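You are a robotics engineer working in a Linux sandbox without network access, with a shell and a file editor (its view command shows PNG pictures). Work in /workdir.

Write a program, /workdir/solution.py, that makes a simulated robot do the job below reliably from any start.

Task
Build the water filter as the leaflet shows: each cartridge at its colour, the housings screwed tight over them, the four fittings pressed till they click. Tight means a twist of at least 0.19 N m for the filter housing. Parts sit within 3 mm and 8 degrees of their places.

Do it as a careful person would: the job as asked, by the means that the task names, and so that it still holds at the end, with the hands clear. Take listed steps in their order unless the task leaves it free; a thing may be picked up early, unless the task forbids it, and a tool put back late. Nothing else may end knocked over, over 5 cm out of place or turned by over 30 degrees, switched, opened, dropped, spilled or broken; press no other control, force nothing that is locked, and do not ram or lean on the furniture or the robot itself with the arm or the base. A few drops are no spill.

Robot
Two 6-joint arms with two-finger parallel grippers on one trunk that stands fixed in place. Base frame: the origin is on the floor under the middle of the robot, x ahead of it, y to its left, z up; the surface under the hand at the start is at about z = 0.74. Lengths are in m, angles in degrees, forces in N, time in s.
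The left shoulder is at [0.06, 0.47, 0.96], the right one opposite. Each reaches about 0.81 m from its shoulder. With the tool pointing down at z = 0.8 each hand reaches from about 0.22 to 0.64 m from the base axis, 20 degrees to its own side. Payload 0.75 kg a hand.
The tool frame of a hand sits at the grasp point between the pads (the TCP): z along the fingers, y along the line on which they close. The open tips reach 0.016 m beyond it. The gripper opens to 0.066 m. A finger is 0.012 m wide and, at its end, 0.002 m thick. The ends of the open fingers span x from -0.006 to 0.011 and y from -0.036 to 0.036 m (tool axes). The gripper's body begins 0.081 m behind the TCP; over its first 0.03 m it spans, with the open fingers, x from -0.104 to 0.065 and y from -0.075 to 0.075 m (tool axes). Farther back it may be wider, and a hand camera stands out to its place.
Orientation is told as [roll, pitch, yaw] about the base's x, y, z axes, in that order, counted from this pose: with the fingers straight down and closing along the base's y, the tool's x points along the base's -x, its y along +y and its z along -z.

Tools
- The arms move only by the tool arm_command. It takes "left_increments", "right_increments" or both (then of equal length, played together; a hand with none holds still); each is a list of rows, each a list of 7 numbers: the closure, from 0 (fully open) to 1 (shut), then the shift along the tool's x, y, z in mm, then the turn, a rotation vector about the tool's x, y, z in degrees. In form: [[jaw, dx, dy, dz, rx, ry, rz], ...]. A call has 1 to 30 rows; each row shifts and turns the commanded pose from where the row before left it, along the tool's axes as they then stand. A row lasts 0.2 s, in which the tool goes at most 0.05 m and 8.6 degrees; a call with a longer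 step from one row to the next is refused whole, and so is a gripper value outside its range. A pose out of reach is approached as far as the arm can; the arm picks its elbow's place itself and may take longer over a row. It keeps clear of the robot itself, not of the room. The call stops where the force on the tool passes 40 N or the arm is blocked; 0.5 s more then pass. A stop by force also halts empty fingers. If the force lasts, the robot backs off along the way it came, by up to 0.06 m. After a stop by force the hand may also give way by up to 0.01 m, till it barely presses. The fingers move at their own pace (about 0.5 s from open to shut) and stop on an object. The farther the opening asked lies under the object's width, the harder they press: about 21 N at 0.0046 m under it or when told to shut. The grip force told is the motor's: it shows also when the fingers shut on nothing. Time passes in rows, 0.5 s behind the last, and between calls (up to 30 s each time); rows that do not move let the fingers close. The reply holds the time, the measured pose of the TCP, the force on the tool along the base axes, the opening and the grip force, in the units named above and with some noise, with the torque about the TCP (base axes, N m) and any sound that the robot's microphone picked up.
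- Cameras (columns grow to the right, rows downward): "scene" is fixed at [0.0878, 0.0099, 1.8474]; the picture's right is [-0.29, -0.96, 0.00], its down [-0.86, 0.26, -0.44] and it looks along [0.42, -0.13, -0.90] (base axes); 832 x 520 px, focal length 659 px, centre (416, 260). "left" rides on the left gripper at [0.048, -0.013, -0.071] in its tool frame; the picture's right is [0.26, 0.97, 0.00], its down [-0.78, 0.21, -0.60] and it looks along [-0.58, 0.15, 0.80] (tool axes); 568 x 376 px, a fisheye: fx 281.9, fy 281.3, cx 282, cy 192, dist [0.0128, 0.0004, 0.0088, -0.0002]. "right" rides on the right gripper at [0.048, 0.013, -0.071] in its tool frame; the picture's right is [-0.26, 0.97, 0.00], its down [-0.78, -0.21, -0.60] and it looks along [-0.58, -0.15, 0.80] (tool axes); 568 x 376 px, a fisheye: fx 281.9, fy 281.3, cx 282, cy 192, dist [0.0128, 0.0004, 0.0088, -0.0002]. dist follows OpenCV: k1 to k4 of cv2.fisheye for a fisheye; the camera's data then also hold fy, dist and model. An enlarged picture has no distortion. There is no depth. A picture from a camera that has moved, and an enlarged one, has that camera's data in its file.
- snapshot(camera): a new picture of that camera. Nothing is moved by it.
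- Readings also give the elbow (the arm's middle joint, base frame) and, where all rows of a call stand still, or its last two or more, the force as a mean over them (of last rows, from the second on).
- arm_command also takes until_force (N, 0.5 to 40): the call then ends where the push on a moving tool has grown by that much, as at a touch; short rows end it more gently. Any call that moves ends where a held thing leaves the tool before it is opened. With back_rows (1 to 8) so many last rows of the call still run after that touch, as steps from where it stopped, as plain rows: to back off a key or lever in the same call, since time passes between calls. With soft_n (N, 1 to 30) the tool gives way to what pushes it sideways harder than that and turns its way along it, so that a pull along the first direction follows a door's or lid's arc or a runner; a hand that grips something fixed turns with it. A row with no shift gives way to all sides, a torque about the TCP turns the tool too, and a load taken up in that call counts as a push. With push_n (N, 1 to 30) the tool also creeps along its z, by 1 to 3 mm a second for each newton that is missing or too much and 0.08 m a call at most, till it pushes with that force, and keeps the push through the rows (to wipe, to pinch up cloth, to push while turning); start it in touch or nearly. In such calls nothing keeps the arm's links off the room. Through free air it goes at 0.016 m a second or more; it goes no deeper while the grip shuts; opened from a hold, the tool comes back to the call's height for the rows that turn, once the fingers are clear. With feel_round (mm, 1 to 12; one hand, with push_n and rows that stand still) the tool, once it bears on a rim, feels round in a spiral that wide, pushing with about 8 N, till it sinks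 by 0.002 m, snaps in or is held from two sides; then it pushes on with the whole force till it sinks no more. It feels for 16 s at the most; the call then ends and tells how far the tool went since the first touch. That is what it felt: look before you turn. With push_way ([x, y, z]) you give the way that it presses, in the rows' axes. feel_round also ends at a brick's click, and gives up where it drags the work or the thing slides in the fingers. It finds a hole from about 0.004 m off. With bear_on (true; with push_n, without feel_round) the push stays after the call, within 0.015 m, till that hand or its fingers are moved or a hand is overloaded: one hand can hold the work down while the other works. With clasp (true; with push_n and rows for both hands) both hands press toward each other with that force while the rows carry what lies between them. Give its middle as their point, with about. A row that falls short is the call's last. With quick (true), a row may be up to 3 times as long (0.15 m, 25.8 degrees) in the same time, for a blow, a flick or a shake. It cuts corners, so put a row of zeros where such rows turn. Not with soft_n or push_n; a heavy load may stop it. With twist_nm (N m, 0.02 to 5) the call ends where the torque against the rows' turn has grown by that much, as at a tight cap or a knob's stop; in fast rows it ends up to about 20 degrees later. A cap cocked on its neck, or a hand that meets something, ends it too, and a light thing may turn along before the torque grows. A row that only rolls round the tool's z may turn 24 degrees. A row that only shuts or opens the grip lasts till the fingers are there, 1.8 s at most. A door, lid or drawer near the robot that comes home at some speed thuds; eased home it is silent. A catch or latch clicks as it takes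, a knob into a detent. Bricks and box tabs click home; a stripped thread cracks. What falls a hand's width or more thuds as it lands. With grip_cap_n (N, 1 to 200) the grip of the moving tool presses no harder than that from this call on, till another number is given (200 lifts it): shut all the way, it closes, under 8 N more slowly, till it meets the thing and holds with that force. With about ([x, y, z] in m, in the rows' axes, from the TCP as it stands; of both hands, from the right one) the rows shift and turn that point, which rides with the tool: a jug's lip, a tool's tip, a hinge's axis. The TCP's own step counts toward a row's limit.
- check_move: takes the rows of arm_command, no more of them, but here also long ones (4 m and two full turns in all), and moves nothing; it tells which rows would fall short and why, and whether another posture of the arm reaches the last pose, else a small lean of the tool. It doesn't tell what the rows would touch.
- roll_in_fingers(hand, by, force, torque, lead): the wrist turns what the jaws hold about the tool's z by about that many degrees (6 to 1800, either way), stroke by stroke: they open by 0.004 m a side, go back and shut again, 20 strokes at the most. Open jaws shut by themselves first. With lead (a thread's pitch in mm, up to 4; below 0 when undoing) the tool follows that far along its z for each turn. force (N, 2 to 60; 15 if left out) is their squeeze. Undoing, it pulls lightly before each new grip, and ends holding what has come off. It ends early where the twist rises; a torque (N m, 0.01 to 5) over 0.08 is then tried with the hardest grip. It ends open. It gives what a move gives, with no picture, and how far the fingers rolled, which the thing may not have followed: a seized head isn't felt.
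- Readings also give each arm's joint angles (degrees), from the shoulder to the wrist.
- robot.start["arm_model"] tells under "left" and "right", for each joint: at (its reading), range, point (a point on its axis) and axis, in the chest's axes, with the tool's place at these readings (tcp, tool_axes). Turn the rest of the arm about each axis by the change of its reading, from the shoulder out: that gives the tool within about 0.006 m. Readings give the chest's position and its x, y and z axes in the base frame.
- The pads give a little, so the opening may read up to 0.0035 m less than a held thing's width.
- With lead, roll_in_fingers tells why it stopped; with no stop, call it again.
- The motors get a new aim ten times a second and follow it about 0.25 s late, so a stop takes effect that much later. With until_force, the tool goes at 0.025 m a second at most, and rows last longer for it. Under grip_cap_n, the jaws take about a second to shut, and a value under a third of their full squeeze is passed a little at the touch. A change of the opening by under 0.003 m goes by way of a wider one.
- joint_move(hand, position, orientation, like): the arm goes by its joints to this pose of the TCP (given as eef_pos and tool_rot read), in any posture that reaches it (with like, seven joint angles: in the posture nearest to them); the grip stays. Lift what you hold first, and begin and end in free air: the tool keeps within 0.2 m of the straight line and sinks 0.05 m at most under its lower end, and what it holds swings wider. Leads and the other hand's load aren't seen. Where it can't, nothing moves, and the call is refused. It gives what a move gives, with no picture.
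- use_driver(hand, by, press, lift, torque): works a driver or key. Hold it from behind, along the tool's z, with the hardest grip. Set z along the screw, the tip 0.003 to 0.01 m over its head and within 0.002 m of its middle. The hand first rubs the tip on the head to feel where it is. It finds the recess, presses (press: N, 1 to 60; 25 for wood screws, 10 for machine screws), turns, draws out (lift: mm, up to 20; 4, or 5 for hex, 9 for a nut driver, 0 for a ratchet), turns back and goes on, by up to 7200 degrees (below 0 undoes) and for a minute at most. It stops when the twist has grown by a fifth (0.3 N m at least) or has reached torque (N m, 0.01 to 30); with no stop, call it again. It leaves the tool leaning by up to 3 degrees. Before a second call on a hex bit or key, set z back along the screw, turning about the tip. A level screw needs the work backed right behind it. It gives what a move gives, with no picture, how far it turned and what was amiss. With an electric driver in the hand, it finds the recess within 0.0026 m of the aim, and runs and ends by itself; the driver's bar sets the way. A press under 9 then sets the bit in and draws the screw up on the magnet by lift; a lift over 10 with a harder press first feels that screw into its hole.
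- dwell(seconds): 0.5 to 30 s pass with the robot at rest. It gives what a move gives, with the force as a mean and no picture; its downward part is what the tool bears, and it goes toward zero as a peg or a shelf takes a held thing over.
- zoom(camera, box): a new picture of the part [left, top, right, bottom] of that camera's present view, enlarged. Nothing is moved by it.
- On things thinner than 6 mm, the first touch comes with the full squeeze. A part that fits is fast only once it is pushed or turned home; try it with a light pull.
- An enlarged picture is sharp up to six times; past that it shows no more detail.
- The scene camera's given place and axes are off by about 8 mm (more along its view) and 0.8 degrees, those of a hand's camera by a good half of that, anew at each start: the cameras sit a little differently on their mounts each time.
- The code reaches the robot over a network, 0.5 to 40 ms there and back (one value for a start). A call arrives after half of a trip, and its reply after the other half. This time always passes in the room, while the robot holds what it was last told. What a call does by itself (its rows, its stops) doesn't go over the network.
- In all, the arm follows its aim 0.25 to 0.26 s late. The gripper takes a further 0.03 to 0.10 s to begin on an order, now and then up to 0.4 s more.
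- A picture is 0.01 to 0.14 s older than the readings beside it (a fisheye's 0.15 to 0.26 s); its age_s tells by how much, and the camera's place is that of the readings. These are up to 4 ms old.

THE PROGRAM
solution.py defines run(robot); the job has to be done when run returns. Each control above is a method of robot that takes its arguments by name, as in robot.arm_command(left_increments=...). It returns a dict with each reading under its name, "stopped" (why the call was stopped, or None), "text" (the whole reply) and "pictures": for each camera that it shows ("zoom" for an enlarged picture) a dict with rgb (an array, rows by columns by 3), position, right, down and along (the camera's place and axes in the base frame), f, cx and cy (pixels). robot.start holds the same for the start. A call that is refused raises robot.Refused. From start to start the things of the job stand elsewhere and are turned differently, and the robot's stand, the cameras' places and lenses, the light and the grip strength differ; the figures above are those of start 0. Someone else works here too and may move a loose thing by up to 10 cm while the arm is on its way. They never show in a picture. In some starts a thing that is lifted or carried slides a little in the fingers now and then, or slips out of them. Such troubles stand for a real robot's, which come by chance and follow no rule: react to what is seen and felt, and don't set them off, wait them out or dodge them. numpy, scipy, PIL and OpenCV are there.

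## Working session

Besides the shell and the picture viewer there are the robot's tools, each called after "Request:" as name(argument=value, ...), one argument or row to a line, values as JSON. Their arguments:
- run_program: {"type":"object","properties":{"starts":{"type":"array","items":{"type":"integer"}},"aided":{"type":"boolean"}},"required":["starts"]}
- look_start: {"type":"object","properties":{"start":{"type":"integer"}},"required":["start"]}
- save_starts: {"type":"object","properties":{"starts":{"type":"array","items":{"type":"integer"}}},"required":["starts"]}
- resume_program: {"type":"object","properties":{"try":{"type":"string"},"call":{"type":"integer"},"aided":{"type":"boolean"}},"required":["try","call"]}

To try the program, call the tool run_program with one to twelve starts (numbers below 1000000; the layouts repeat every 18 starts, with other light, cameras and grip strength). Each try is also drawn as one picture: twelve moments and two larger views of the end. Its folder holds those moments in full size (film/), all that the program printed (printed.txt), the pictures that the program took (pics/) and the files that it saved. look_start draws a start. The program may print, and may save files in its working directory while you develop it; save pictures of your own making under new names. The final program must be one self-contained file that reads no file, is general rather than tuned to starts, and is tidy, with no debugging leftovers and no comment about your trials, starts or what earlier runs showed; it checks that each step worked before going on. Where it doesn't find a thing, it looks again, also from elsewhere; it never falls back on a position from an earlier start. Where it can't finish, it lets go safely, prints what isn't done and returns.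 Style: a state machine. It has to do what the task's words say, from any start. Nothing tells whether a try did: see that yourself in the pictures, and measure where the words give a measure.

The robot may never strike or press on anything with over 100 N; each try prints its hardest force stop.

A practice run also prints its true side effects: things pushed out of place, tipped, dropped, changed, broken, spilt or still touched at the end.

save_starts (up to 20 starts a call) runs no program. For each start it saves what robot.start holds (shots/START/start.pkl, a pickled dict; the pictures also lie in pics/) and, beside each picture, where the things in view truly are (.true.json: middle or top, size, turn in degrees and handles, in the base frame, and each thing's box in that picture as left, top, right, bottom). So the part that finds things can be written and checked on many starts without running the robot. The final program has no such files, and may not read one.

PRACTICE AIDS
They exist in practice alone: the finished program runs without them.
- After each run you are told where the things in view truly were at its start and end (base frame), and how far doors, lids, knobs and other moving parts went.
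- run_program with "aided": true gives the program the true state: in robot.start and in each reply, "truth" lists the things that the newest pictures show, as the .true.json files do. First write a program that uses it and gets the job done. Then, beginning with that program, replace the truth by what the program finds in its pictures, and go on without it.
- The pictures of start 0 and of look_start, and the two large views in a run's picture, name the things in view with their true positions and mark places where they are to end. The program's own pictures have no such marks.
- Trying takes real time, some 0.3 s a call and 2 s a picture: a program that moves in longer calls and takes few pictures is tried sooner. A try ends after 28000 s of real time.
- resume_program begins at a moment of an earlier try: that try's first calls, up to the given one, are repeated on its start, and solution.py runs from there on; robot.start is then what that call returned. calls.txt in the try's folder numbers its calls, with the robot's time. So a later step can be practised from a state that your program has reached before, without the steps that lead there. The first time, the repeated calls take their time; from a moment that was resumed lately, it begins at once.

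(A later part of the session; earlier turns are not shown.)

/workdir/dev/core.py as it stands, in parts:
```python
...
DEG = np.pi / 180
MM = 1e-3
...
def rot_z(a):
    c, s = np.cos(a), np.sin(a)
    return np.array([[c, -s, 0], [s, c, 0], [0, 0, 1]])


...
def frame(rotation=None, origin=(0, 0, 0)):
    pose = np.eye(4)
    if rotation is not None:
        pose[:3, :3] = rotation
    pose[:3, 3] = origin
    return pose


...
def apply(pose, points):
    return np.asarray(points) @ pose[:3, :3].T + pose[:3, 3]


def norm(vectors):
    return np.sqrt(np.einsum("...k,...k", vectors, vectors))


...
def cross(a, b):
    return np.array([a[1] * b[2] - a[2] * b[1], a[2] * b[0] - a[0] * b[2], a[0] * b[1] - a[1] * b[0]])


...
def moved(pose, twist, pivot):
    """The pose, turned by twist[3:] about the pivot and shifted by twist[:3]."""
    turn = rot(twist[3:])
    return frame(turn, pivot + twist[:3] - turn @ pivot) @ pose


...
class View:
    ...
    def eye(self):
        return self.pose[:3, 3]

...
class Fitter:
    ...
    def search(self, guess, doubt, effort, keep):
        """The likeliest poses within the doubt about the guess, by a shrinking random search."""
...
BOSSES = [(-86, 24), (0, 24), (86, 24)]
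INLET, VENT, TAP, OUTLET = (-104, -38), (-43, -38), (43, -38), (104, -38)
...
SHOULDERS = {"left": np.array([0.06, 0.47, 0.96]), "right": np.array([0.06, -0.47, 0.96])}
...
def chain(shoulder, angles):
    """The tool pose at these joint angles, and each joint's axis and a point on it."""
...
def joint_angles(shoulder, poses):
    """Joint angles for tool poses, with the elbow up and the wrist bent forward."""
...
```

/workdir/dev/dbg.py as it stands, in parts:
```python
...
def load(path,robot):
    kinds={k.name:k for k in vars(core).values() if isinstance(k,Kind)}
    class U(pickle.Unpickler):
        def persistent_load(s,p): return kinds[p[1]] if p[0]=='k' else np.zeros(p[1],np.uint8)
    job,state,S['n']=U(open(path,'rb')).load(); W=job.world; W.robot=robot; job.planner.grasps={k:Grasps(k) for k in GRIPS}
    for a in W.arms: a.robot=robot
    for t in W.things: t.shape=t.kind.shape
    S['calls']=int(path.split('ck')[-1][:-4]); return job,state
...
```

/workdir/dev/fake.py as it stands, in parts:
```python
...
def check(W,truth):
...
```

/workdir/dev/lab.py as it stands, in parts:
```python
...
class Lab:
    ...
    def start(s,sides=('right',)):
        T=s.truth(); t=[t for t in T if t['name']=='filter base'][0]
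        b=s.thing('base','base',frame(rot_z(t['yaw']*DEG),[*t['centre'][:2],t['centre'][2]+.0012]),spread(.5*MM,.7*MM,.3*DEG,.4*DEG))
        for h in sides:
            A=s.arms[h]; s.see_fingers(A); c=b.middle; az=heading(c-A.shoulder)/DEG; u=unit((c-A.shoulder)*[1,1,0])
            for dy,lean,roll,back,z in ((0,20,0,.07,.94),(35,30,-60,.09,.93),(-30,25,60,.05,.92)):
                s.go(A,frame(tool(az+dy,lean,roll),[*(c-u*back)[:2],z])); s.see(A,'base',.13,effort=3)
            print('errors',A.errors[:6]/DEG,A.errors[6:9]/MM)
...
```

```bash
cd /workdir && cat dev/dbg.py dev/exp1.py dev/plan.py dev/fake.py dev/diag.py dev/top.py dev/all.sh build.py; ls dev runs
```

```text
"""dev hooks: logging, overlays, checkpoints. Nothing here goes into the final file."""
import core,pickle,time,os,traceback,builtins
from core import *
import shapefit
np.set_printoptions(precision=1,suppress=True,linewidth=220)
S=dict(n=0,calls=0,job=None,t=0,f=None,last=None,verbose=False)
def log(*a,show=False):
    if S['f'] is None: S['f']=open('log.txt','a')
    print(f"[{S['calls']} t{S['t']:.0f}]",*a,file=S['f'],flush=True)
    if show or S['verbose']: builtins.print(f"[{S['calls']}]",*a)
core.print=lambda *a: log(*a,show=not str(a[0]).startswith('   '))
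class Rob:
    def __init__(s,r): s._r=r; s.start=r.start; s.Refused=r.Refused
    def __getattr__(s,k):
        f=getattr(s._r,k)
        def g(**kw):
            r=f(**kw); S['calls']+=1; S['t']=r.get('time_s') or S['t']
            if r.get('truth'): S['truth']=r['truth']
            h=[l for l in r['text'].split('\n') if 'heard' in l]
            if h or r.get('stopped'): log('  !!',*h,r.get('stopped') or '')
            return r
        return g
def wrap_(cls,name,before=None,after=None):
    f=getattr(cls,name)
    def g(self,*a,**k):
        if before: before(self,*a,**k)
        r=f(self,*a,**k)
        if after: after(r,self,*a,**k)
        return r
    g.__name__=name; setattr(cls,name,g)
def keep(r,self,*a,**k): S['last']=(self,r)
wrap_(Fitter,'refine',after=keep)
def m0(self,view,thing,*a,**k): S['last']=None; S['p0']=inverse(view.camera.pose)@thing.pose; S['c0']=view.camera.pose
def m1(r,self,view,thing,*a,**k):
    if S['last'] is None: log('    see',thing.kind.name,r); return
    F,m=S['last']; tw=twist_between(S['c0']@S['p0'],m.pose,apply(m.pose,thing.pivot)); S['n']+=1
    log(f"    see#{S['n']}",thing.kind.name,r,f'sup {m.support:.2f} n {m.count} st {m.strain:.1f}',tw[:3]/MM,tw[3:]/DEG)
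    if view.camera is not self.camera or not r:
        try: cv2.imwrite(f"v{S['n']:03d}.jpg",shapefit.draw(F,m.pose,crop=False,size=568)[...,::-1],[1,80])
        except Exception as e: log('draw',e)
wrap_(World,'measure',m0,m1)
def line1(r,self,goal,*a,**k):
    t=twist_between(goal,self.pose,goal[:3,3]); log('   line z',round(goal[2,3],4),'err',t[:3]/MM,t[3:]/DEG,'F',self.reply[self.side+'_contact_force'])
wrap_(Arm,'line',after=line1)
def go1(r,self,arm,q):
    goal=arm.tool_at(q); t=twist_between(goal,arm.pose,goal[:3,3]); log('   go',arm.side,(q/DEG).round().astype(int),'err',t[:3]/MM,t[3:]/DEG)
wrap_(Skills,'go',after=go1)
wrap_(Arm,'grip',after=lambda r,s,o,**k: log('   grip',round(o,4),'gap',s.gap,s.reply[s.side+'_finger_force'],'F',s.reply[s.side+'_contact_force']))
def push1(r,s,force,*a,**k):
    th=s.held; log('   push',force,'F',s.reply[s.side+'_contact_force'],'' if th is None else (inverse(S['job'].world.base.pose)@th.pose)[:3,3]/MM)
wrap_(Arm,'push',after=push1)
wrap_(Skills,'lower',after=lambda r,s,leg,*a: log('  lower ->',round(r/MM,1),'off',(inverse(leg.stop.pose)@leg.thing.pose)[:3,3]/MM))
def seated(r,s,arm,th): log('  seated',th.kind.name,r,th.local[:3,3]/MM,'tilt %.1f yaw %.1f'%(np.degrees(np.arccos(min(th.local[2,2],1))),heading(th.local[:3,0])/DEG))
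wrap_(Skills,'see_seated',after=seated)
wrap_(World,'is_there',after=lambda r,s,v,th: r is False and log('    not there',th.kind.name,round(S['last'][1].support,2),S['last'][1].count))
wrap_(Planner,'best_stroke',after=lambda r,*a: log('  stroke',r and (r.arm.side,round(r.lean/DEG),round((r.first-r.last)/DEG))))
def desc(leg):
    a=leg.thing.pose@leg.grasp; T=leg.stop.pose@leg.grasp; s=leg.stop.support
    return f"{leg.thing.kind.name} {leg.arm.side} w{leg.width/MM:.0f} {np.degrees(np.arccos(-a[2,2])):.0f}>{np.degrees(np.arccos(-T[2,2])):.0f} {'table' if s is None else s.kind.name} c{leg.cost:.1f}"
def save(job,state):
    W=job.world; rb=W.robot; W.robot=None; P=job.planner.grasps; job.planner.grasps=None
    for a in W.arms: a.robot=None
    class Pk(pickle.Pickler):
        def persistent_id(s,o):
            if isinstance(o,Kind): return ('k',o.name)
            if isinstance(o,np.ndarray) and o.ndim==3 and o.dtype==np.uint8: return ('z',o.shape)
    Pk(open(f"ck{S['calls']}.pkl",'wb')).dump((job,state,S['n']))
    W.robot=rb; job.planner.grasps=P
    for a in W.arms: a.robot=rb
def load(path,robot):
    kinds={k.name:k for k in vars(core).values() if isinstance(k,Kind)}
    class U(pickle.Unpickler):
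        def persistent_load(s,p): return kinds[p[1]] if p[0]=='k' else np.zeros(p[1],np.uint8)
    job,state,S['n']=U(open(path,'rb')).load(); W=job.world; W.robot=robot; job.planner.grasps={k:Grasps(k) for k in GRIPS}
    for a in W.arms: a.robot=robot
    for t in W.things: t.shape=t.kind.shape
    S['calls']=int(path.split('ck')[-1][:-4]); return job,state
class Halt(BaseException): pass
def hook_states(until):
    for name in [n for n,f in vars(Job).items() if callable(f) and n in STATES]:
        def b(self,name=name):
            if until and until(self,name): raise Halt
            log(name.upper(),desc(self.leg) if name=='pick' else ''); save(self,name)
        wrap_(Job,name,b)
STATES='look_round choose pick put screw finish inspect move_base search press_home set_down'.split()
def main(robot,ck=None,until=None,verbose=False):
    S['verbose']=verbose; R=Rob(robot); t=time.time(); c=time.process_time(); hook_states(until)
    try:
        if ck: job,state=load(ck,R); S['job']=job; job.run(getattr(job,state))
        else: job=S['job']=Job(R); job.run(job.look_round)
    except Halt: pass
    except Exception: log(traceback.format_exc()[-700:],show=True)
    log(f"END t{S['t']:.0f} real {time.time()-t:.0f} cpu {time.process_time()-c:.0f}",''.join('x' if s.done else '.' for s in S['job'].steps),show=True)
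import dbg,pickle
from dbg import *
def friction(job,arm,n,rng):
    out=[]; sg=1 if arm.side=='right' else -1; k=0
    while k<n:
        r=rng.uniform(.25,.72); az=sg*rng.uniform(-60,10)*DEG
        T=frame(leaned(az+rng.uniform(-1,1),rng.uniform(0,1.))@rot_z(rng.uniform(-1.5,1.5)),arm.shoulder+[r*np.cos(az),r*np.sin(az),rng.uniform(-.03,.06)])
        q=arm.solve(T)
        if joint_margin(q)<5*DEG or T[0,3]<.3 or T[0,3]>.66: continue
        k+=1; s=rng.choice([-1,1],6); arm.command([q])
        for w in (s,-s,s):
            arm.command([q+w*3*DEG]); out.append((arm.side,arm.aim.copy(),arm.readings.copy(),w,arm.reply[arm.side+'_contact_force'],arm.reply[arm.side+'_wrist_torque']))
    return out
def rows_to(arm,poses):
    last=chain(SHOULDERS[arm.side],arm.aim)[0]; rows=[]
    for p in poses:
        s=inverse(last)@p; last=p; rows.append([0,*(s[:3,3]/MM).tolist(),*(rotvec(s[:3,:3])/DEG).tolist()])
    return rows
def run(robot):
    R=Rob(robot); job=S['job']=Job(R); W=job.world; A,B=W.arms; rng=np.random.default_rng(int(A.readings[0]*1e4)); t=time.time()
    job.skills.park(B); first=np.array([20,5,90,0,85,0])*DEG; A.command([first])
    res=[]
    for z in (.78,.85,.92,1.0):
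        for y in (-.3,-.2,-.1):
            poses=[frame(leaned(np.pi,0)@rot_z(.4),[x,y,z]) for x in np.arange(.36,.07,-.01)]
            r=robot.check_move(right_increments=rows_to(A,poses)); res.append((y,z,r['text']))
    builtins.print(res[1],list(r.keys())); builtins.print('t',time.time()-t)
    pickle.dump(res,open('check.pkl','wb')); t=time.time(); t0=S['t']
    out=friction(job,A,14,rng); builtins.print('fric real',time.time()-t,'sim',S['t']-t0)
    job.skills.park(A); out+=friction(job,B,5,rng); pickle.dump(out,open('fric.pkl','wb')); job.skills.park(B)
    A.command([np.array([20,5,90,0,85,0])*DEG]); q=np.array([65,19,121,-31,53,-57])*DEG; T=chain(A.shoulder,q)[0]
    A.command([A.solve(raised(T,.12))]); A.command([A.solve(raised(T,h)) for h in (.08,.04,0,-.015,-.03)]); builtins.print(A.reply['text'][:600])
from fake import *
def load(n):
    R=type('R',(),{})(); R.start=pickle.load(open(f'/workdir/shots/{n}/start.pkl','rb')); W=World(R); poses,W.clothes=pickle.load(open(f'w{n}.pkl','rb'))
    for th,(k,p) in zip(W.things,poses): th.known=k; th.put(p,spread(.002))
    return W
def desc(leg,th):
    if leg is None: return 'NONE'
    a=th.pose@leg.grasp; T=leg.stop.pose@leg.grasp
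    return f"{leg.arm.side[0]}{np.degrees(np.arccos(-a[2,2])):.0f}>{np.degrees(np.arccos(-T[2,2])):.0f}{'t' if leg.stop.support is None else 'h' if leg.stop.support.kind is BOARD else ''}"
if __name__=='__main__':
  P=None
  for n in map(int,sys.argv[1:]):
    W=load(n); t=time.time()
    if P is None: P=Planner(W)
    P.world=W; out=[]
    def do(th,seat):
        o=[]
        for k in range(4):
            leg=P.next_leg(th,seat); o.append(desc(leg,th)+(f'({leg.cost:.1f})' if leg and k==0 else ''))
            if leg is None or leg.stop.support is W.base: break
            th.put(leg.stop.pose,spread(.001))
        th.put(seat.pose,spread(.001),W.base); out.append(th.kind.name.split()[-1][:2]+':'+','.join(o))
    for th in W.parts[:3]: do(th,CARTRIDGE_SEATS[th.kind])
    seats=sorted(HOUSING_SEATS,key=lambda s:-norm(apply(W.base.pose,s.pose[:3,3])-W.arms[0].shoulder))
    for th,seat in zip(sorted(W.parts[3:6],key=lambda t:t.middle[0]),seats):
        do(th,seat); inner=[c for c in W.parts[:3] if CARTRIDGE_SEATS[c.kind].place==seat.place]
        s=P.best_stroke(W.base.pose,seat.place,P.obstacles(th,*inner)); out.append('[NONE]' if s is None else f'[{s.arm.side[0]}{s.lean/DEG:.0f}/{(s.first-s.last)/DEG:.0f}]')
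    for th in W.parts[6:]: do(th,FITTING_SEATS[th.kind])
    print(n,f'{time.time()-t:.0f}s',*out,flush=True)
from shapefit import *
import pickle,time,sys
np.set_printoptions(precision=2,suppress=True,linewidth=200)
class Fake:
    def __init__(s,n):
        s.d=data.load(n); s.start=pickle.load(open(f'/workdir/shots/{n}/start.pkl','rb')); s.M=data.mosaic(s.d); s.n=0
        for h,sg in (('left',1),('right',-1)):
            s.start[h+'_eef_pos']=[.06+.28*np.cos(70*DEG),sg*(.47+.28*np.sin(70*DEG)),1.06]; s.start[h+'_tool_rot']=[0,0,sg*70]
    def zoom(s,camera,box):
        s.n+=1; L=s.d['scene']; k=832/(box[2]-box[0]); c=dict(L,f=L['f']*k,cx=(L['cx']-box[0])*k,cy=(L['cy']-box[1])*k); out=None
        for src in [s.M]+([z for t,z in s.d['zooms'] if norm(np.array([(416-z['cx'])/z['f']-(416-c['cx'])/c['f'],(260-z['cy'])/z['f']-(260-c['cy'])/c['f']]))<.12] if k>2.1 else []):
            r=c['f']/src['f']; A=np.array([[r,0,c['cx']-r*src['cx']+(r-1)/2],[0,r,c['cy']-r*src['cy']+(r-1)/2]])
            im=cv2.warpAffine(src['rgb'],A,(832,520),flags=cv2.INTER_CUBIC,borderMode=cv2.BORDER_REPLICATE); m=cv2.warpAffine(np.ones((src['rgb'].shape[:2]),np.uint8),A,(832,520),flags=cv2.INTER_NEAREST)>0
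            if out is None: out=im
            else: out[m]=im[m]
        c['rgb']=out; return {'pictures':{'zoom':c}}
def check(W,truth):
    tb=[t for t in truth if t['name']=='filter base'][0]
    fix=frame(rot_z(tb['yaw']*DEG),[*tb['centre'][:2],.7824])@inverse(W.base.pose) if W.base.known else np.eye(4); out=[]
    for th in W.things:
        if not th.known: out.append(th.kind.name+' MISSING'); continue
        if th not in W.parts: continue
        p=apply(fix,th.points); loc=th.shape.points; c=apply(fix@th.pose,(loc.min(0)+loc.max(0))/2)
        ts=[t for t in truth if th.kind.name in t['name']]
        if not ts: out.append(th.kind.name+' notruth'); continue
        t=min(ts,key=lambda t:norm(c-t['centre'])); e=norm(c-t['centre'])/MM; tilt=np.degrees(np.arccos(th.pose[2,2]))
        if e>10 or abs(tilt-t["tilt"])>10: out.append(f"{th.kind.name} e{e:.0f} tilt {tilt:.0f}/{t['tilt']}")
    return out
V=os.environ.get('V')
if __name__=='__main__':
    for n in map(int,sys.argv[1:]) if sys.argv[1:] else data.avail():
        R=Fake(n); W=World(R); t=time.time(); sup=[]
        orig=Fitter.refine
        def m(view,thing,effort=1,start=None,fitter=None,f=W.measure):
            def rf(self,*a): r=orig(self,*a); sup.append(round(r.support*100)); return r
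            Fitter.refine=rf; r=f(view,thing,effort,start,fitter); Fitter.refine=orig; V and print(thing.kind.name,sup[-1],twist_between(camera_pose(W.lens),W.camera.pose,np.array([.5,-.1,.75]))*([1e3]*3+[57.3]*3)); return r
        W.measure=m; W.survey()
        print(n,f'{time.time()-t:.0f}s z{R.n}',*sup,len(W.clothes.hulls),check(W,R.d['truth']),flush=True)
        W.robot=None; del W.measure
        for a in W.arms: a.robot=None
        pickle.dump(([(th.known,th.pose) for th in W.things],W.clothes),open(f'/workdir/dev/w{n}.pkl','wb'))
from plan import *
P=None
for a in sys.argv[1:]:
    n,k=a.split(':'); n=int(n); W=load(n)
    if P is None: P=Planner(W)
    P.world=W
    i=dict(e=8,s=9,h=None)[k]
    if i is None:
        th=[t for t in W.parts[3:6] if t.pose[2,2]<.5][0]; seat=HOUSING_SEATS[1]
        for t in W.parts[:3]: t.put(CARTRIDGE_SEATS[t.kind].pose,spread(.001),W.base)
    else:
        th=W.parts[i]; seat=FITTING_SEATS[th.kind]
        for t in W.parts[:3]: t.put(CARTRIDGE_SEATS[t.kind].pose,spread(.001),W.base)
        for t,s in zip(W.parts[3:6],HOUSING_SEATS): t.put(s.pose,spread(.001),W.base)
        for t in W.parts[6:i]: t.put(FITTING_SEATS[t.kind].pose,spread(.001),W.base)
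    G=P.grasps[th.kind]; ob=P.obstacles(th)
    print(a,'at',th.middle,'zaxis',th.pose[:3,2],'xaxis',th.pose[:3,0],'grasps',len(G.poses),'way_in',G.way_in(th.pose[2,:3]).sum())
    for arm in W.arms:
        s=P.grasp_costs(arm,th.kind,np.array([th.pose]),ob,HOVER)[0]; s0=P.grasp_costs(arm,th.kind,np.array([th.pose]),[],HOVER)[0]
        e=P.grasp_costs(arm,th.kind,np.array([W.base.pose@seat.pose]),ob,seat.depth*MM+.025)[0]
        print('  ',arm.side,'dist',norm((th.middle-arm.shoulder)[:2]).round(2),'starts',np.isfinite(s).sum(),'no obst',np.isfinite(s0).sum(),'ends',np.isfinite(e).sum(),'dist',norm((apply(W.base.pose,seat.pose[:3,3])-arm.shoulder)[:2]).round(2))
        w=G.way_in(th.pose[2,:3]); tools=th.pose@G.poses; reach=w&np.isfinite(P.strain(arm,tools,(0,HOVER)))
        res=[]
        for j in np.nonzero(reach)[0]:
            c,r,room=gripper_balls(opening_for(G.widths[j])); pts=place_points(tools[j:j+1],c)
            g=[(P.clearance(pts,r+room,[])[0],'table')]+[(P.clearance(pts,r+room,[(t.shape,t.pose)])[0],t.kind.name) for t in W.known(th)]+[(P.clearance(pts,r+room,[(W.clothes,np.eye(4))])[0],'cloth')]
            m=min(g,key=lambda e:e[0]); res.append((round(m[0]/MM,1),m[1],round(G.widths[j]/MM),round(np.degrees(np.arccos(-tools[j,2,2])))))
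        print('      reach',reach.sum(),sorted(res)[::-1][:5], 'low',((th.points[:,2]-W.level(th.points)).min()/MM).round(1))
import data,pickle,sys,cv2,numpy as np
ims=[]
for n in map(int,sys.argv[1:]):
    c=pickle.load(open(f'/workdir/shots/{n}/start.pkl','rb'))['pictures']['scene']
    im=np.ascontiguousarray(data.ortho(c,(.52,-.12),-90,.76,.42,.6,.33))
    px=lambda x,y:(int((-(y+.12)+.42)*600),int((.33-(x-.52))*600))
    for sy in (.47,-.47):
        for r in (.6,.68): cv2.circle(im,px(.06,sy),int(r*600),(255,0,0) if r>.65 else (0,160,0),1)
    cv2.putText(im,str(n),(5,25),0,.9,(255,255,0),2); ims.append(im)
data.grid(ims,3)
(python3 $1 0 1 2 3 4 6 7 > /tmp/a.txt 2>&1 &  python3 $1 8 10 11 14 15 16 17 > /tmp/b.txt 2>&1; wait); cat /tmp/a.txt /tmp/b.txt | cut -c1-330
import glob,sys
src=''.join(open(f).read() for f in sorted(glob.glob('/workdir/src/*.py')))
open('/workdir/dev/core.py','w').write(src)
if len(sys.argv)>1 and sys.argv[1]=='final': open('/workdir/solution.py','w').write(src)
dev:
__pycache__
all.sh
c0.lab
cal.pkl
cal0.lab
colours.py
core.py
crops.py
data.py
dbg.py
diag.py
exp1.py
fake.py
fit_base.py
fit_board.py
fit_cal.py
fit_finger.py
fit_kin.py
fit_kin2.py
fit_parts.py
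grip0.lab
h0.lab
k1.lab
k2.lab
kin.py
lab.py
log.txt
plan.py
s1.lab
shapefit.py
t1.py
t2.py
t3.py
top.py
w0.pkl
w1.pkl
w10.pkl
w11.pkl
w14.pkl
w15.pkl
w16.pkl
w17.pkl
w2.pkl
w3.pkl
w4.pkl
w6.pkl
w7.pkl
w8.pkl

runs:
002_start0
003_start0
004_start0
004_start16
004_start17
005_start0
006_start0
006_start1
006_start10
006_start11
006_start14
006_start16
006_start17
006_start2
006_start3
006_start4
006_start6
006_start7
007_start10
007_start15
007_start2
007_start6
007_start8
008_start0
009_start0
010_start0
011_start0
012_start0
013_start0
014_start0
015_start0
016_start10
016_start15
017_start10
017_start15
018_start14
018_start21
018_start8
```

View /workdir/start0/pics/000_scene.png

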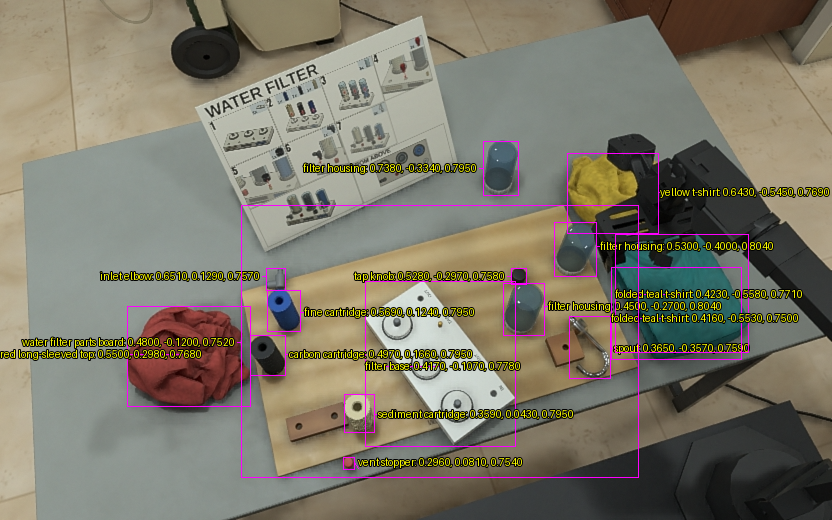

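```bash
cd /workdir/dev && cat > fit_fric.py <<'EOF'
from core import *
import pickle
np.set_printoptions(precision=2,suppress=True,linewidth=200)
D=[]
for n in (14,21,8):
    for side,aim,rd,w,F,T in pickle.load(open(f'../runs/018_start{n}/fric.pkl','rb')):
        tool,axes,pl=chain(SHOULDERS[side],rd)
        # lever features about each joint: gravity moment of elbow, wrist, tool points
        g=np.array([0,0,-1.])
        pts=[pl[2],pl[3],apply(tool,(0,0,-.1)),]
        M=np.array([[axes[j]@np.cross(p-pl[j],g) if (k==0 and j<=1) or (k==1 and j<=2) or k==2 else 0 for k,p in enumerate(pts)] for j in range(6)])
        D.append((n,side,(aim-rd)/DEG,w,M,rd/DEG,np.array(F),np.array(T)))
for j in range(6):
    for key in [(n,s) for n in (14,21,8) for s in ('right','left')]+[None]:
        d=[x for x in D if key is None or x[:2]==key]
        y=np.array([x[2][j] for x in d]); w=np.array([x[3][j] for x in d]); M=np.array([x[4][j] for x in d])
        m=M@[1.0,.6,1.0] 
        A=np.column_stack([np.ones(len(y)),w,m,w*np.abs(m)])
        c=np.linalg.lstsq(A,y,rcond=None)[0]
        print(j+1,key,c,'rms',np.std(y-A@c).round(3),'m',m.min().round(2),m.max().round(2))
EOF
python3 fit_fric.py
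python3 - <<'EOF'
import pickle,re
for n in (14,21,8):
    print(n)
    for y,z,t in pickle.load(open(f'/workdir/runs/018_start{n}/check.pkl','rb')):
        m=re.search(r'row (\d+)[^\n]*',t); print('  ',y,z,(round(.36-.01*(int(m.group(1))-1),2),m.group(0)[:70]) if m else t[:60])
EOF
```

```text
1 (14, 'right') [0.34 0.2  0.   0.  ] rms 0.306 m 0.0 0.0
1 (14, 'left') [-0.46  0.08  0.    0.  ] rms 0.191 m 0.0 0.0
1 (21, 'right') [0.36 0.29 0.   0.  ] rms 0.234 m 0.0 0.0
1 (21, 'left') [-0.51  0.2   0.    0.  ] rms 0.173 m 0.0 0.0
1 (8, 'right') [0.23 0.21 0.   0.  ] rms 0.236 m 0.0 0.0
1 (8, 'left') [-0.46  0.14  0.    0.  ] rms 0.173 m 0.0 0.0
1 None [0.1  0.22 0.   0.  ] rms 0.431 m 0.0 0.0
2 (14, 'right') [ 0.48  0.59 -1.69  0.55] rms 0.38 m 0.33 1.13
2 (14, 'left') [-2.89  0.15  2.55  1.26] rms 0.634 m 0.73 1.06
2 (21, 'right') [ 0.46  0.51 -1.72  0.6 ] rms 0.253 m 0.24 1.18
2 (21, 'left') [ 0.39  1.   -1.77  0.24] rms 0.173 m 0.37 1.03
2 (8, 'right') [ 0.5   0.63 -1.49  0.56] rms 0.171 m 0.2 0.97
2 (8, 'left') [ 0.18  0.74 -1.1   0.75] rms 0.437 m 0.38 0.73
2 None [ 0.48  0.63 -1.64  0.58] rms 0.4 m 0.2 1.18
3 (14, 'right') [ 0.88  1.33 -2.51 -1.94] rms 0.446 m 0.42 0.53
3 (14, 'left') [-3.23  2.08  4.78 -3.16] rms 0.412 m 0.43 0.52
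3 (21, 'right') [-0.28  0.42  0.29  0.1 ] rms 0.239 m 0.39 0.52
3 (21, 'left') [ 1.42  1.4  -3.93 -1.79] rms 0.205 m 0.44 0.53
3 (8, 'right') [-1.95  1.13  3.55 -1.15] rms 0.196 m 0.42 0.53
3 (8, 'left') [ 0.04  0.58 -1.09 -0.21] rms 0.162 m 0.38 0.5
3 None [-0.46  0.94  0.25 -0.96] rms 0.379 m 0.38 0.53
4 (14, 'right') [-1.36  0.25 -4.55  1.17] rms 0.489 m -0.06 0.03
4 (14, 'left') [ 1.43  0.32  3.52 -3.45] rms 0.193 m -0.07 0.05
4 (21, 'right') [-1.09  0.35 -2.29 -2.79] rms 0.292 m -0.03 0.04
4 (21, 'left') [ 1.91  0.3  20.85  2.92] rms 0.439 m -0.02 0.02
4 (8, 'right') [-0.81  0.27  0.43  0.85] rms 0.429 m -0.07 0.04
4 (8, 'left') [1.5  0.13 6.05 6.06] rms 0.487 m -0.04 0.05
4 None [-0.28  0.37  8.85 -0.54] rms 1.246 m -0.07 0.05
5 (14, 'right') [-0.44  0.45  4.52 -3.43] rms 0.275 m -0.02 0.06
5 (14, 'left') [ 0.06  0.44 44.34 23.19] rms 0.519 m -0.01 0.03
5 (21, 'right') [-0.03  0.22 -2.17  4.57] rms 0.293 m -0.01 0.05
5 (21, 'left') [ 0.14  0.19 -3.16  1.4 ] rms 0.23 m -0.0 0.06
5 (8, 'right') [-0.34  0.32  7.54  2.44] rms 0.263 m -0.01 0.05
5 (8, 'left') [-0.07 -0.11  0.31  8.23] rms 0.874 m -0.04 0.05
5 None [-0.15  0.33  1.01 -1.08] rms 0.443 m -0.04 0.06
6 (14, 'right') [ 0.84  0.26  0.   -0.  ] rms 0.502 m -0.0 0.0
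6 (14, 'left') [-0.76  0.24  0.    0.  ] rms 0.459 m -0.0 0.0
6 (21, 'right') [ 0.54  0.18 -0.    0.  ] rms 0.367 m -0.0 0.0
6 (21, 'left') [-1.07  0.28 -0.    0.  ] rms 0.485 m -0.0 0.0
6 (8, 'right') [ 0.38  0.21 -0.   -0.  ] rms 0.452 m -0.0 0.0
6 (8, 'left') [-0.91  0.08 -0.   -0.  ] rms 0.649 m -0.0 0.0
6 None [ 0.19  0.18 -0.    0.  ] rms 0.83 m -0.0 0.0
14
   -0.3 0.78 (0.21, 'row 16, 17, 18, 19, 20, 21, 22, 23, 24, 25, 26, 27, 28, 29 (row 16: th')
   -0.2 0.78 (0.21, 'row 16, 17, 18, 19, 20, 21, 22, 23, 24, 25, 26, 27, 28, 29 (row 16: th')
   -0.1 0.78 (0.21, 'row 16, 17, 18, 19, 20, 21, 22, 23, 24, 25, 26, 27, 28, 29 (row 16: th')
   -0.3 0.85 (0.14, "row 23, 27, 28, 29 (row 23: the arm would meet the robot's body; short")
   -0.2 0.85 every row is in reach
   -0.1 0.85 every row is in reach
   -0.3 0.92 every row is in reach
   -0.2 0.92 every row is in reach
   -0.1 0.92 every row is in reach
   -0.3 1.0 every row is in reach
   -0.2 1.0 every row is in reach
   -0.1 1.0 every row is in reach
21
   -0.3 0.78 (0.21, 'row 16, 17, 18, 19, 20, 21, 22, 23, 24, 25, 26, 27, 28, 29 (row 16: th')
   -0.2 0.78 (0.21, 'row 16, 17, 18, 19, 20, 21, 22, 23, 24, 25, 26, 27, 28, 29 (row 16: th')
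   -0.1 0.78 (0.21, 'row 16, 17, 18, 19, 20, 21, 22, 23, 24, 25, 26, 27, 28, 29 (row 16: th')
   -0.3 0.85 (0.18, 'row 19, 20, 21, 22, 23, 24, 25, 26, 27, 28, 29 (row 19: the arm would ')
   -0.2 0.85 (0.15, 'row 22, 23, 24, 25, 26, 27, 28, 29 (row 22: the arm would meet the rob')
   -0.1 0.85 (0.09, "row 28, 29 (row 28: the arm would meet the robot's body; short by 0.01")
   -0.3 0.92 every row is in reach
   -0.2 0.92 every row is in reach
   -0.1 0.92 every row is in reach
   -0.3 1.0 every row is in reach
   -0.2 1.0 every row is in reach
   -0.1 1.0 every row is in reach
8
   -0.3 0.78 (0.21, 'row 16, 17, 18, 19, 20, 21, 22, 23, 24, 25, 26, 27, 28, 29 (row 16: th')
   -0.2 0.78 (0.21, 'row 16, 17, 18, 19, 20, 21, 22, 23, 24, 25, 26, 27, 28, 29 (row 16: th')
   -0.1 0.78 (0.21, 'row 16, 17, 18, 19, 20, 21, 22, 23, 24, 25, 26, 27, 28, 29 (row 16: th')
   -0.3 0.85 (0.18, 'row 19, 20, 21, 22, 23, 24, 25, 26, 27, 28, 29 (row 19: the arm would ')
   -0.2 0.85 (0.16, 'row 21, 22, 23, 24, 25, 26, 27, 28, 29 (row 21: the arm would meet the')
   -0.1 0.85 (0.12, "row 25, 26, 27, 28, 29 (row 25: the arm would meet the robot's body; s")
   -0.3 0.92 every row is in reach
   -0.2 0.92 every row is in reach
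   -0.1 0.92 every row is in reach
   -0.3 1.0 every row is in reach
   -0.2 1.0 every row is in reach
   -0.1 1.0 every row is in reach
```

```bash
cd /workdir/dev && cat > fit_fric.py <<'EOF'
from core import *
import pickle
from scipy.optimize import least_squares
np.set_printoptions(precision=2,suppress=True,linewidth=200)
for n in (14,21,8):
  st=pickle.load(open(f'../shots/{n%18}/start.pkl','rb'))
  for sd in ('right','left'):
    d=[x for x in pickle.load(open(f'../runs/018_start{n}/fric.pkl','rb')) if x[0]==sd]
    P=np.array([chain(SHOULDERS[sd],x[1])[0] for x in d]); RD=np.array([x[2] for x in d]); Wd=np.array([x[3] for x in d])
    Ms=[]
    for rd in RD:
        tool,axes,pl=chain(SHOULDERS[sd],rd); g=np.array([0,0,-1.]); pts=[pl[2],pl[3],apply(tool,(0,0,-.1)),]
        Ms.append(np.array([[axes[j]@np.cross(p-pl[j],g) if (k==0 and j<=1) or (k==1 and j<=2) or k==2 else 0 for k,p in enumerate(pts)] for j in range(6)])@[1,.6,1])
    Ms=np.array(Ms); p0=np.array(st[sd+'_eef_pos'])
    def lead(x): return (joint_angles(SHOULDERS[sd],moved(np.eye(4),x[:6]*([MM]*3+[DEG]*3),p0)@P)-RD)/DEG
    def res(x): return np.append((lead(x)-Wd*x[6:12]-Ms*x[12:18]-Wd*np.abs(Ms)*x[18:24]).ravel(),.01*x[12:])
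    r=least_squares(res,np.zeros(24),loss='soft_l1',f_scale=.2); e=res(r.x)[:-12].reshape(-1,6)
    print(n,sd,p0,st[sd+'_tool_rot'],'E',r.x[:6],'\n   fr',r.x[6:12],'sag',r.x[12:18],'frM',r.x[18:],'rms',e.std(0))
EOF
python3 fit_fric.py; python3 -c "
import pickle
print(pickle.load(open('/workdir/runs/018_start14/check.pkl','rb'))[1][2])
s=pickle.load(open('/workdir/shots/0/start.pkl','rb')); print(s.keys()); print(s['text'][:1500])"
```

```text
14 right [ 0.31 -0.17  1.05] [-0.3, 0.3, 0.1] E [-1.07  0.1   8.05  0.85 -0.71  0.03] 
   fr [0.24 0.56 1.56 0.3  0.32 0.21] sag [ 0.   -1.57 -0.67 -2.45 -3.91  0.  ] frM [ 0.    0.57 -2.33 -0.56  1.13  0.  ] rms [0.22 0.28 0.43 0.27 0.33 0.38]
14 left [0.35 0.05 0.97] [0.6, 0.5, -0.1] E [-0.47 -0.99 11.81 -1.31 -0.73  0.04] 
   fr [0.22 0.49 2.59 0.3  0.39 0.21] sag [ 0.   -1.26 -1.14 -4.69  3.49  0.  ] frM [-0.    0.89 -4.68 -4.16 -2.78  0.  ] rms [0.16 0.27 0.39 0.21 0.33 0.37]
21 right [ 0.43 -0.33  1.04] [-0.2, 0.6, 0.0] E [-0.52 -0.44  7.08  0.67 -0.79 -0.04] 
   fr [0.22 0.51 0.26 0.29 0.3  0.19] sag [ 0.   -1.55 -0.35 -3.32 -1.2   0.  ] frM [-0.    0.64  0.44  0.18  3.77  0.  ] rms [0.11 0.13 0.21 0.18 0.23 0.23]
21 left [0.34 0.11 1.04] [0.5, 0.3, -0.1] E [ 1.58  0.64  9.98 -1.19 -0.63  0.24] 
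   fr [0.23 0.85 1.4  0.3  0.24 0.29] sag [-0.   -1.43 -1.02 -6.35 -1.24  0.  ] frM [ 0.    0.46 -1.78 -3.79  0.56  0.  ] rms [0.12 0.12 0.1  0.23 0.11 0.23]
8 right [ 0.38 -0.34  1.07] [-0.1, 0.4, 0.1] E [-0.29  0.06  6.64  0.33 -1.   -0.09] 
   fr [0.21 0.6  0.93 0.2  0.37 0.22] sag [ 0.   -1.6  -0.86 -4.47 -1.43 -0.  ] frM [-0.    0.67 -0.83  2.19 -0.19  0.  ] rms [0.13 0.14 0.15 0.25 0.19 0.3 ]
8 left [0.35 0.03 0.97] [0.7, 0.5, -0.1] E [-1.05 -0.73 12.53 -1.28 -0.64  0.02] 
   fr [ 0.29  0.58  0.54 -0.09  0.49  0.11] sag [-0.   -1.75 -0.41 -0.49 -1.56 -0.  ] frM [-0.    0.81 -0.12 12.48 -3.99  0.  ] rms [0.1  0.14 0.16 0.25 0.15 0.25]
right hand would fall short: row 16, 17, 18, 19, 20, 21, 22, 23, 24, 25, 26, 27, 28, 29 (row 16: the arm would meet the robot's body; short by 0.012 m and 0.0 degrees; no clear posture reaches the last pose from here)
dict_keys(['stopped', 'text', 'time_s', 'left_eef_pos', 'left_tool_rot', 'left_contact_force', 'left_wrist_torque', 'left_finger_gap', 'left_finger_force', 'left_joint angles', 'left_elbow', 'right_eef_pos', 'right_tool_rot', 'right_contact_force', 'right_wrist_torque', 'right_finger_gap', 'right_finger_force', 'right_joint angles', 'right_elbow', 'chest position', 'chest axes', 'pictures', 'arm_model'])
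time_s: 0.0
left_eef_pos: [0.3958, 0.6046, 0.9644]
left_tool_rot: [-0.8, 1.9, 0.0]
left_contact_force: [0.4, 0.5, 0.1]
left_wrist_torque: [-0.02, -0.01, -0.02]
left_finger_gap: 0.0661
left_finger_force: 0.0
left_joint angles: [-21.9, 4.5, 0.0, 103.0, 0.0, 74.6, -21.9]
left_elbow: [0.1374, 0.4999, 1.2541]
right_eef_pos: [0.3951, -0.3698, 1.0544]
right_tool_rot: [-0.3, 0.4, 0.1]
right_contact_force: [-0.4, 0.0, 0.2]
right_wrist_torque: [0.0, 0.02, -0.01]
right_finger_gap: 0.0658
right_finger_force: 0.1
right_joint angles: [16.8, -1.5, 0.0, 92.9, -0.1, 89.1, 16.6]
right_elbow: [0.1092, -0.454, 1.26]
chest position: [-0.0001, -0.0, 0.96]
chest axes: [[1.0, -0.0004, 0.0], [0.0004, 1.0, 0.0], [0.0, 0.0, 1.0]]
```

```bash
cd /workdir/dev
cat > t4.py <<'EOF'
from core import *
import json,glob
np.set_printoptions(precision=2,suppress=True,linewidth=200)
for n in range(18):
    tr=json.load(open(glob.glob(f'../shots/{n}/pics/*scene*.true.json')[0]))
    tr=tr if isinstance(tr,list) else tr.get('things',tr)
    b=[t for t in tr if t['name']=='filter base'][0]; bo=[t for t in tr if 'board' in t['name']][0]
    P=frame(rot_z(b['yaw']*DEG),[*b['centre'][:2],.7825]); pts=apply(P,np.array([(*p,0) for p in BOSSES])*MM)
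    f=apply(P,np.array([(*p,0) for p in (INLET,VENT,TAP,OUTLET)])*MM)
    d=lambda p:np.minimum(norm((p-SHOULDERS['right'])[:,:2]),norm((p-SHOULDERS['left'])[:,:2]))
    print(n,np.array(b['centre'][:2]),round(b['yaw']),'R',norm((pts-SHOULDERS['right'])[:,:2]),'L',norm((pts-SHOULDERS['left'])[:,:2]),'fit',d(f),'board',np.array(bo['centre'][:2]),round(bo['yaw']))
EOF
python3 t4.py; python3 top.py 3 6 7 9 13 14
```

```text
0 [ 0.42 -0.11] 19 R [0.45 0.52 0.6 ] L [0.64 0.66 0.68] fit [0.4  0.45 0.53 0.59] board [ 0.48 -0.12] -90
1 [ 0.42 -0.17] -93 R [0.55 0.49 0.43] L [0.67 0.74 0.82] fit [0.52 0.47 0.41 0.37] board [ 0.53 -0.17] -90
2 [ 0.59 -0.22] -29 R [0.57 0.61 0.66] L [0.79 0.86 0.95] fit [0.5  0.53 0.59 0.63] board [ 0.48 -0.22] -90
3 [ 0.59 -0.02] -24 R [0.69 0.72 0.76] L [0.63 0.72 0.8 ] fit [0.62 0.65 0.68 0.72] board [ 0.48 -0.07] -90
4 [ 0.4  -0.22] -164 R [0.5  0.42 0.33] L [0.81 0.79 0.78] fit [0.53 0.48 0.4  0.35] board [ 0.43 -0.17] -90
5 [ 0.49 -0.07] 169 R [0.62 0.57 0.52] L [0.77 0.7  0.64] fit [0.68 0.64 0.6  0.57] board [ 0.53 -0.07] -90
6 [ 0.54 -0.12] -171 R [0.66 0.58 0.51] L [0.82 0.78 0.74] fit [0.7  0.65 0.58 0.53] board [ 0.43 -0.17] -90
7 [ 0.59 -0.08] -20 R [0.64 0.68 0.73] L [0.68 0.76 0.84] fit [0.57 0.6  0.66 0.7 ] board [ 0.48 -0.07] -90
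8 [ 0.53 -0.12] -90 R [0.66 0.6  0.56] L [0.7  0.77 0.83] fit [0.62 0.58 0.53 0.49] board [ 0.48 -0.12] -90
9 [ 0.59 -0.09] 176 R [0.71 0.64 0.58] L [0.85 0.79 0.73] fit [0.76 0.71 0.65 0.61] board [ 0.47 -0.12] -90
10 [ 0.47 -0.17] -90 R [0.58 0.53 0.49] L [0.71 0.78 0.85] fit [0.55 0.51 0.46 0.42] board [ 0.43 -0.17] -90
11 [ 0.44 -0.18] -3 R [0.44 0.5  0.56] L [0.69 0.73 0.78] fit [0.38 0.42 0.49 0.54] board [ 0.48 -0.12] -90
12 [ 0.45 -0.15] 15 R [0.43 0.51 0.59] L [0.69 0.71 0.74] fit [0.39 0.44 0.53 0.58] board [ 0.48 -0.12] -90
13 [ 0.53 -0.06] 173 R [0.67 0.61 0.55] L [0.79 0.72 0.66] fit [0.73 0.68 0.63 0.59] board [ 0.48 -0.12] -90
14 [ 0.57 -0.07] -90 R [0.73 0.67 0.62] L [0.7  0.76 0.83] fit [0.65 0.65 0.6  0.56] board [ 0.53 -0.07] -90
15 [ 0.49 -0.12] -2 R [0.51 0.57 0.64] L [0.66 0.71 0.77] fit [0.45 0.5  0.57 0.62] board [ 0.42 -0.17] -89Traceback (most recent call last):
  File "/workdir/dev/t4.py", line 7, in <module>
    b=[t for t in tr if t['name']=='filter base'][0]; bo=[t for t in tr if 'board' in t['name']][0]
                                                         ~~~~~~~~~~~~~~~~~~~~~~~~~~~~~~~~~~~~~~~^^^
IndexError: list index out of range
```

View /workdir/pics/a.png

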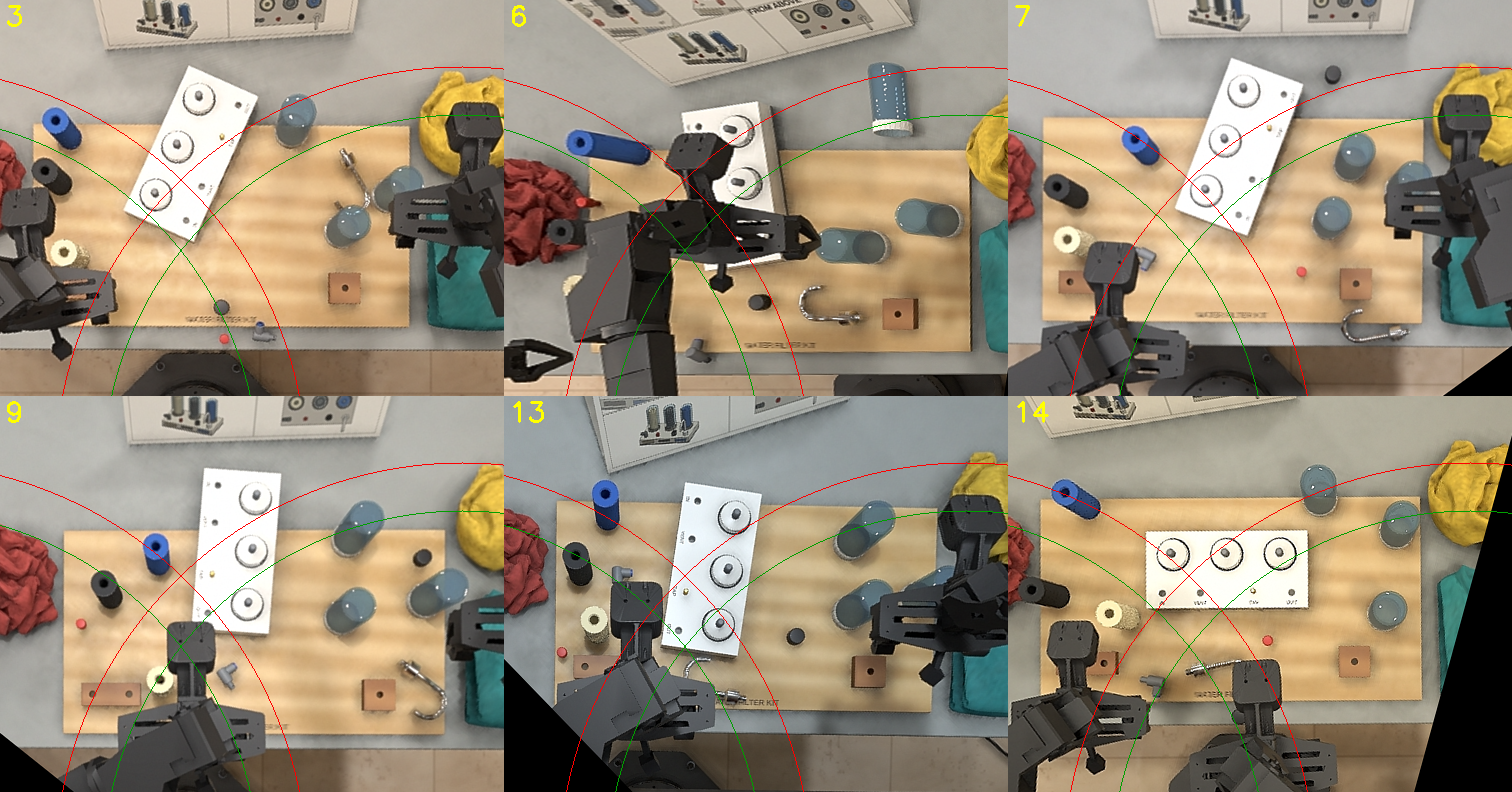

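```bash
cd /workdir/dev && cat >> fit_fric.py <<'EOF'
    L=lead(r.x)*DEG; tau=[]
    for x in d:
        tool,axes,pl=chain(SHOULDERS[sd],x[2]); J=np.vstack([np.cross(axes,tool[:3,3]-pl).T,axes.T]); tau.append(-J.T@np.concatenate([x[4],x[5]]))
    tau=np.array(tau); out=[]
    for j in range(6):
        A=np.column_stack([L[:,j],Ms[:,j],np.ones(len(L))]); c=np.linalg.lstsq(A,tau[:,j],rcond=None)[0]; out.append((*c,np.std(tau[:,j]-A@c),np.mean(tau[:,j]*Wd[:,j])))
    print(np.array(out).T)
EOF
python3 fit_fric.py | grep -v '^   fr'; grep -n "joint_move" -r lab.py ../runs/*/printed.txt | head -5; grep -h -i "joint_move" ../runs/*/calls.txt | cut -c1-250 | head
```

```text
14 right [ 0.31 -0.17  1.05] [-0.3, 0.3, 0.1] E [-1.07  0.1   8.05  0.85 -0.71  0.03] 
[[32.71 28.98 87.9   9.43  5.2   1.54]
 [ 0.    0.9   3.03 -1.58 -0.19 -0.  ]
 [-0.03 -0.25 -1.07 -0.    0.03 -0.  ]
 [ 0.32  0.63  0.93  0.16  0.72  0.03]
 [ 0.2   0.45  1.23  0.09  0.08  0.02]]
14 left [0.35 0.05 0.97] [0.6, 0.5, -0.1] E [-0.47 -0.99 11.81 -1.31 -0.73  0.04] 
[[ 24.86  40.19  44.45 -21.3   61.05   1.49]
 [  0.     0.28 -14.86  -1.53  -4.47   0.  ]
 [ -0.1    0.31   7.54  -0.05   0.05   0.01]
 [  0.18   0.62   0.93   0.17   0.37   0.03]
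 [  0.06   0.9    1.02  -0.02   0.44   0.  ]]
21 right [ 0.43 -0.33  1.04] [-0.2, 0.6, 0.0] E [-0.52 -0.44  7.08  0.67 -0.79 -0.04] 
[[ 30.97  24.71 134.83   1.69 -41.92   0.82]
 [  0.     0.45   4.41  -0.94  -5.96   0.  ]
 [  0.02   0.02  -1.6   -0.     0.2   -0.01]
 [  0.26   0.87   0.79   0.11   0.83   0.03]
 [  0.14   0.52   1.16   0.02  -0.37   0.01]]
21 left [0.34 0.11 1.04] [0.5, 0.3, -0.1] E [ 1.58  0.64  9.98 -1.19 -0.63  0.24] 
[[-11.39  18.76 165.71   5.83 -82.54   0.91]
 [  0.     0.5    3.15   1.13   1.36   0.  ]
 [ -0.01  -0.19  -0.2    0.01  -0.08   0.01]
 [  0.34   0.74   0.57   0.09   0.93   0.03]
 [ -0.03   0.41   1.51   0.03  -0.43   0.  ]]
8 right [ 0.38 -0.34  1.07] [-0.1, 0.4, 0.1] E [-0.29  0.06  6.64  0.33 -1.   -0.09] 
[[ 77.37  18.72 154.54  -0.89   5.48  -0.14]
 [  0.     0.12   0.59  -1.27  -5.02   0.  ]
 [ -0.02   0.02   0.86  -0.02   0.23  -0.  ]
 [  0.38   0.7    0.66   0.25   0.86   0.03]
 [  0.35   0.33   1.54   0.01   0.04   0.  ]]
8 left [0.35 0.03 0.97] [0.7, 0.5, -0.1] E [-1.05 -0.73 12.53 -1.28 -0.64  0.02] 
[[-19.75  47.65 132.03  26.81  53.59  -1.75]
 [  0.    -0.19   7.09   0.41   0.05   0.  ]
 [ -0.14   0.79  -2.85   0.     0.17  -0.  ]
 [  0.28   0.41   0.48   0.19   0.34   0.05]
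 [ -0.09   0.8    1.09   0.25   0.42  -0.  ]]
35 31.7 s joint_move
```

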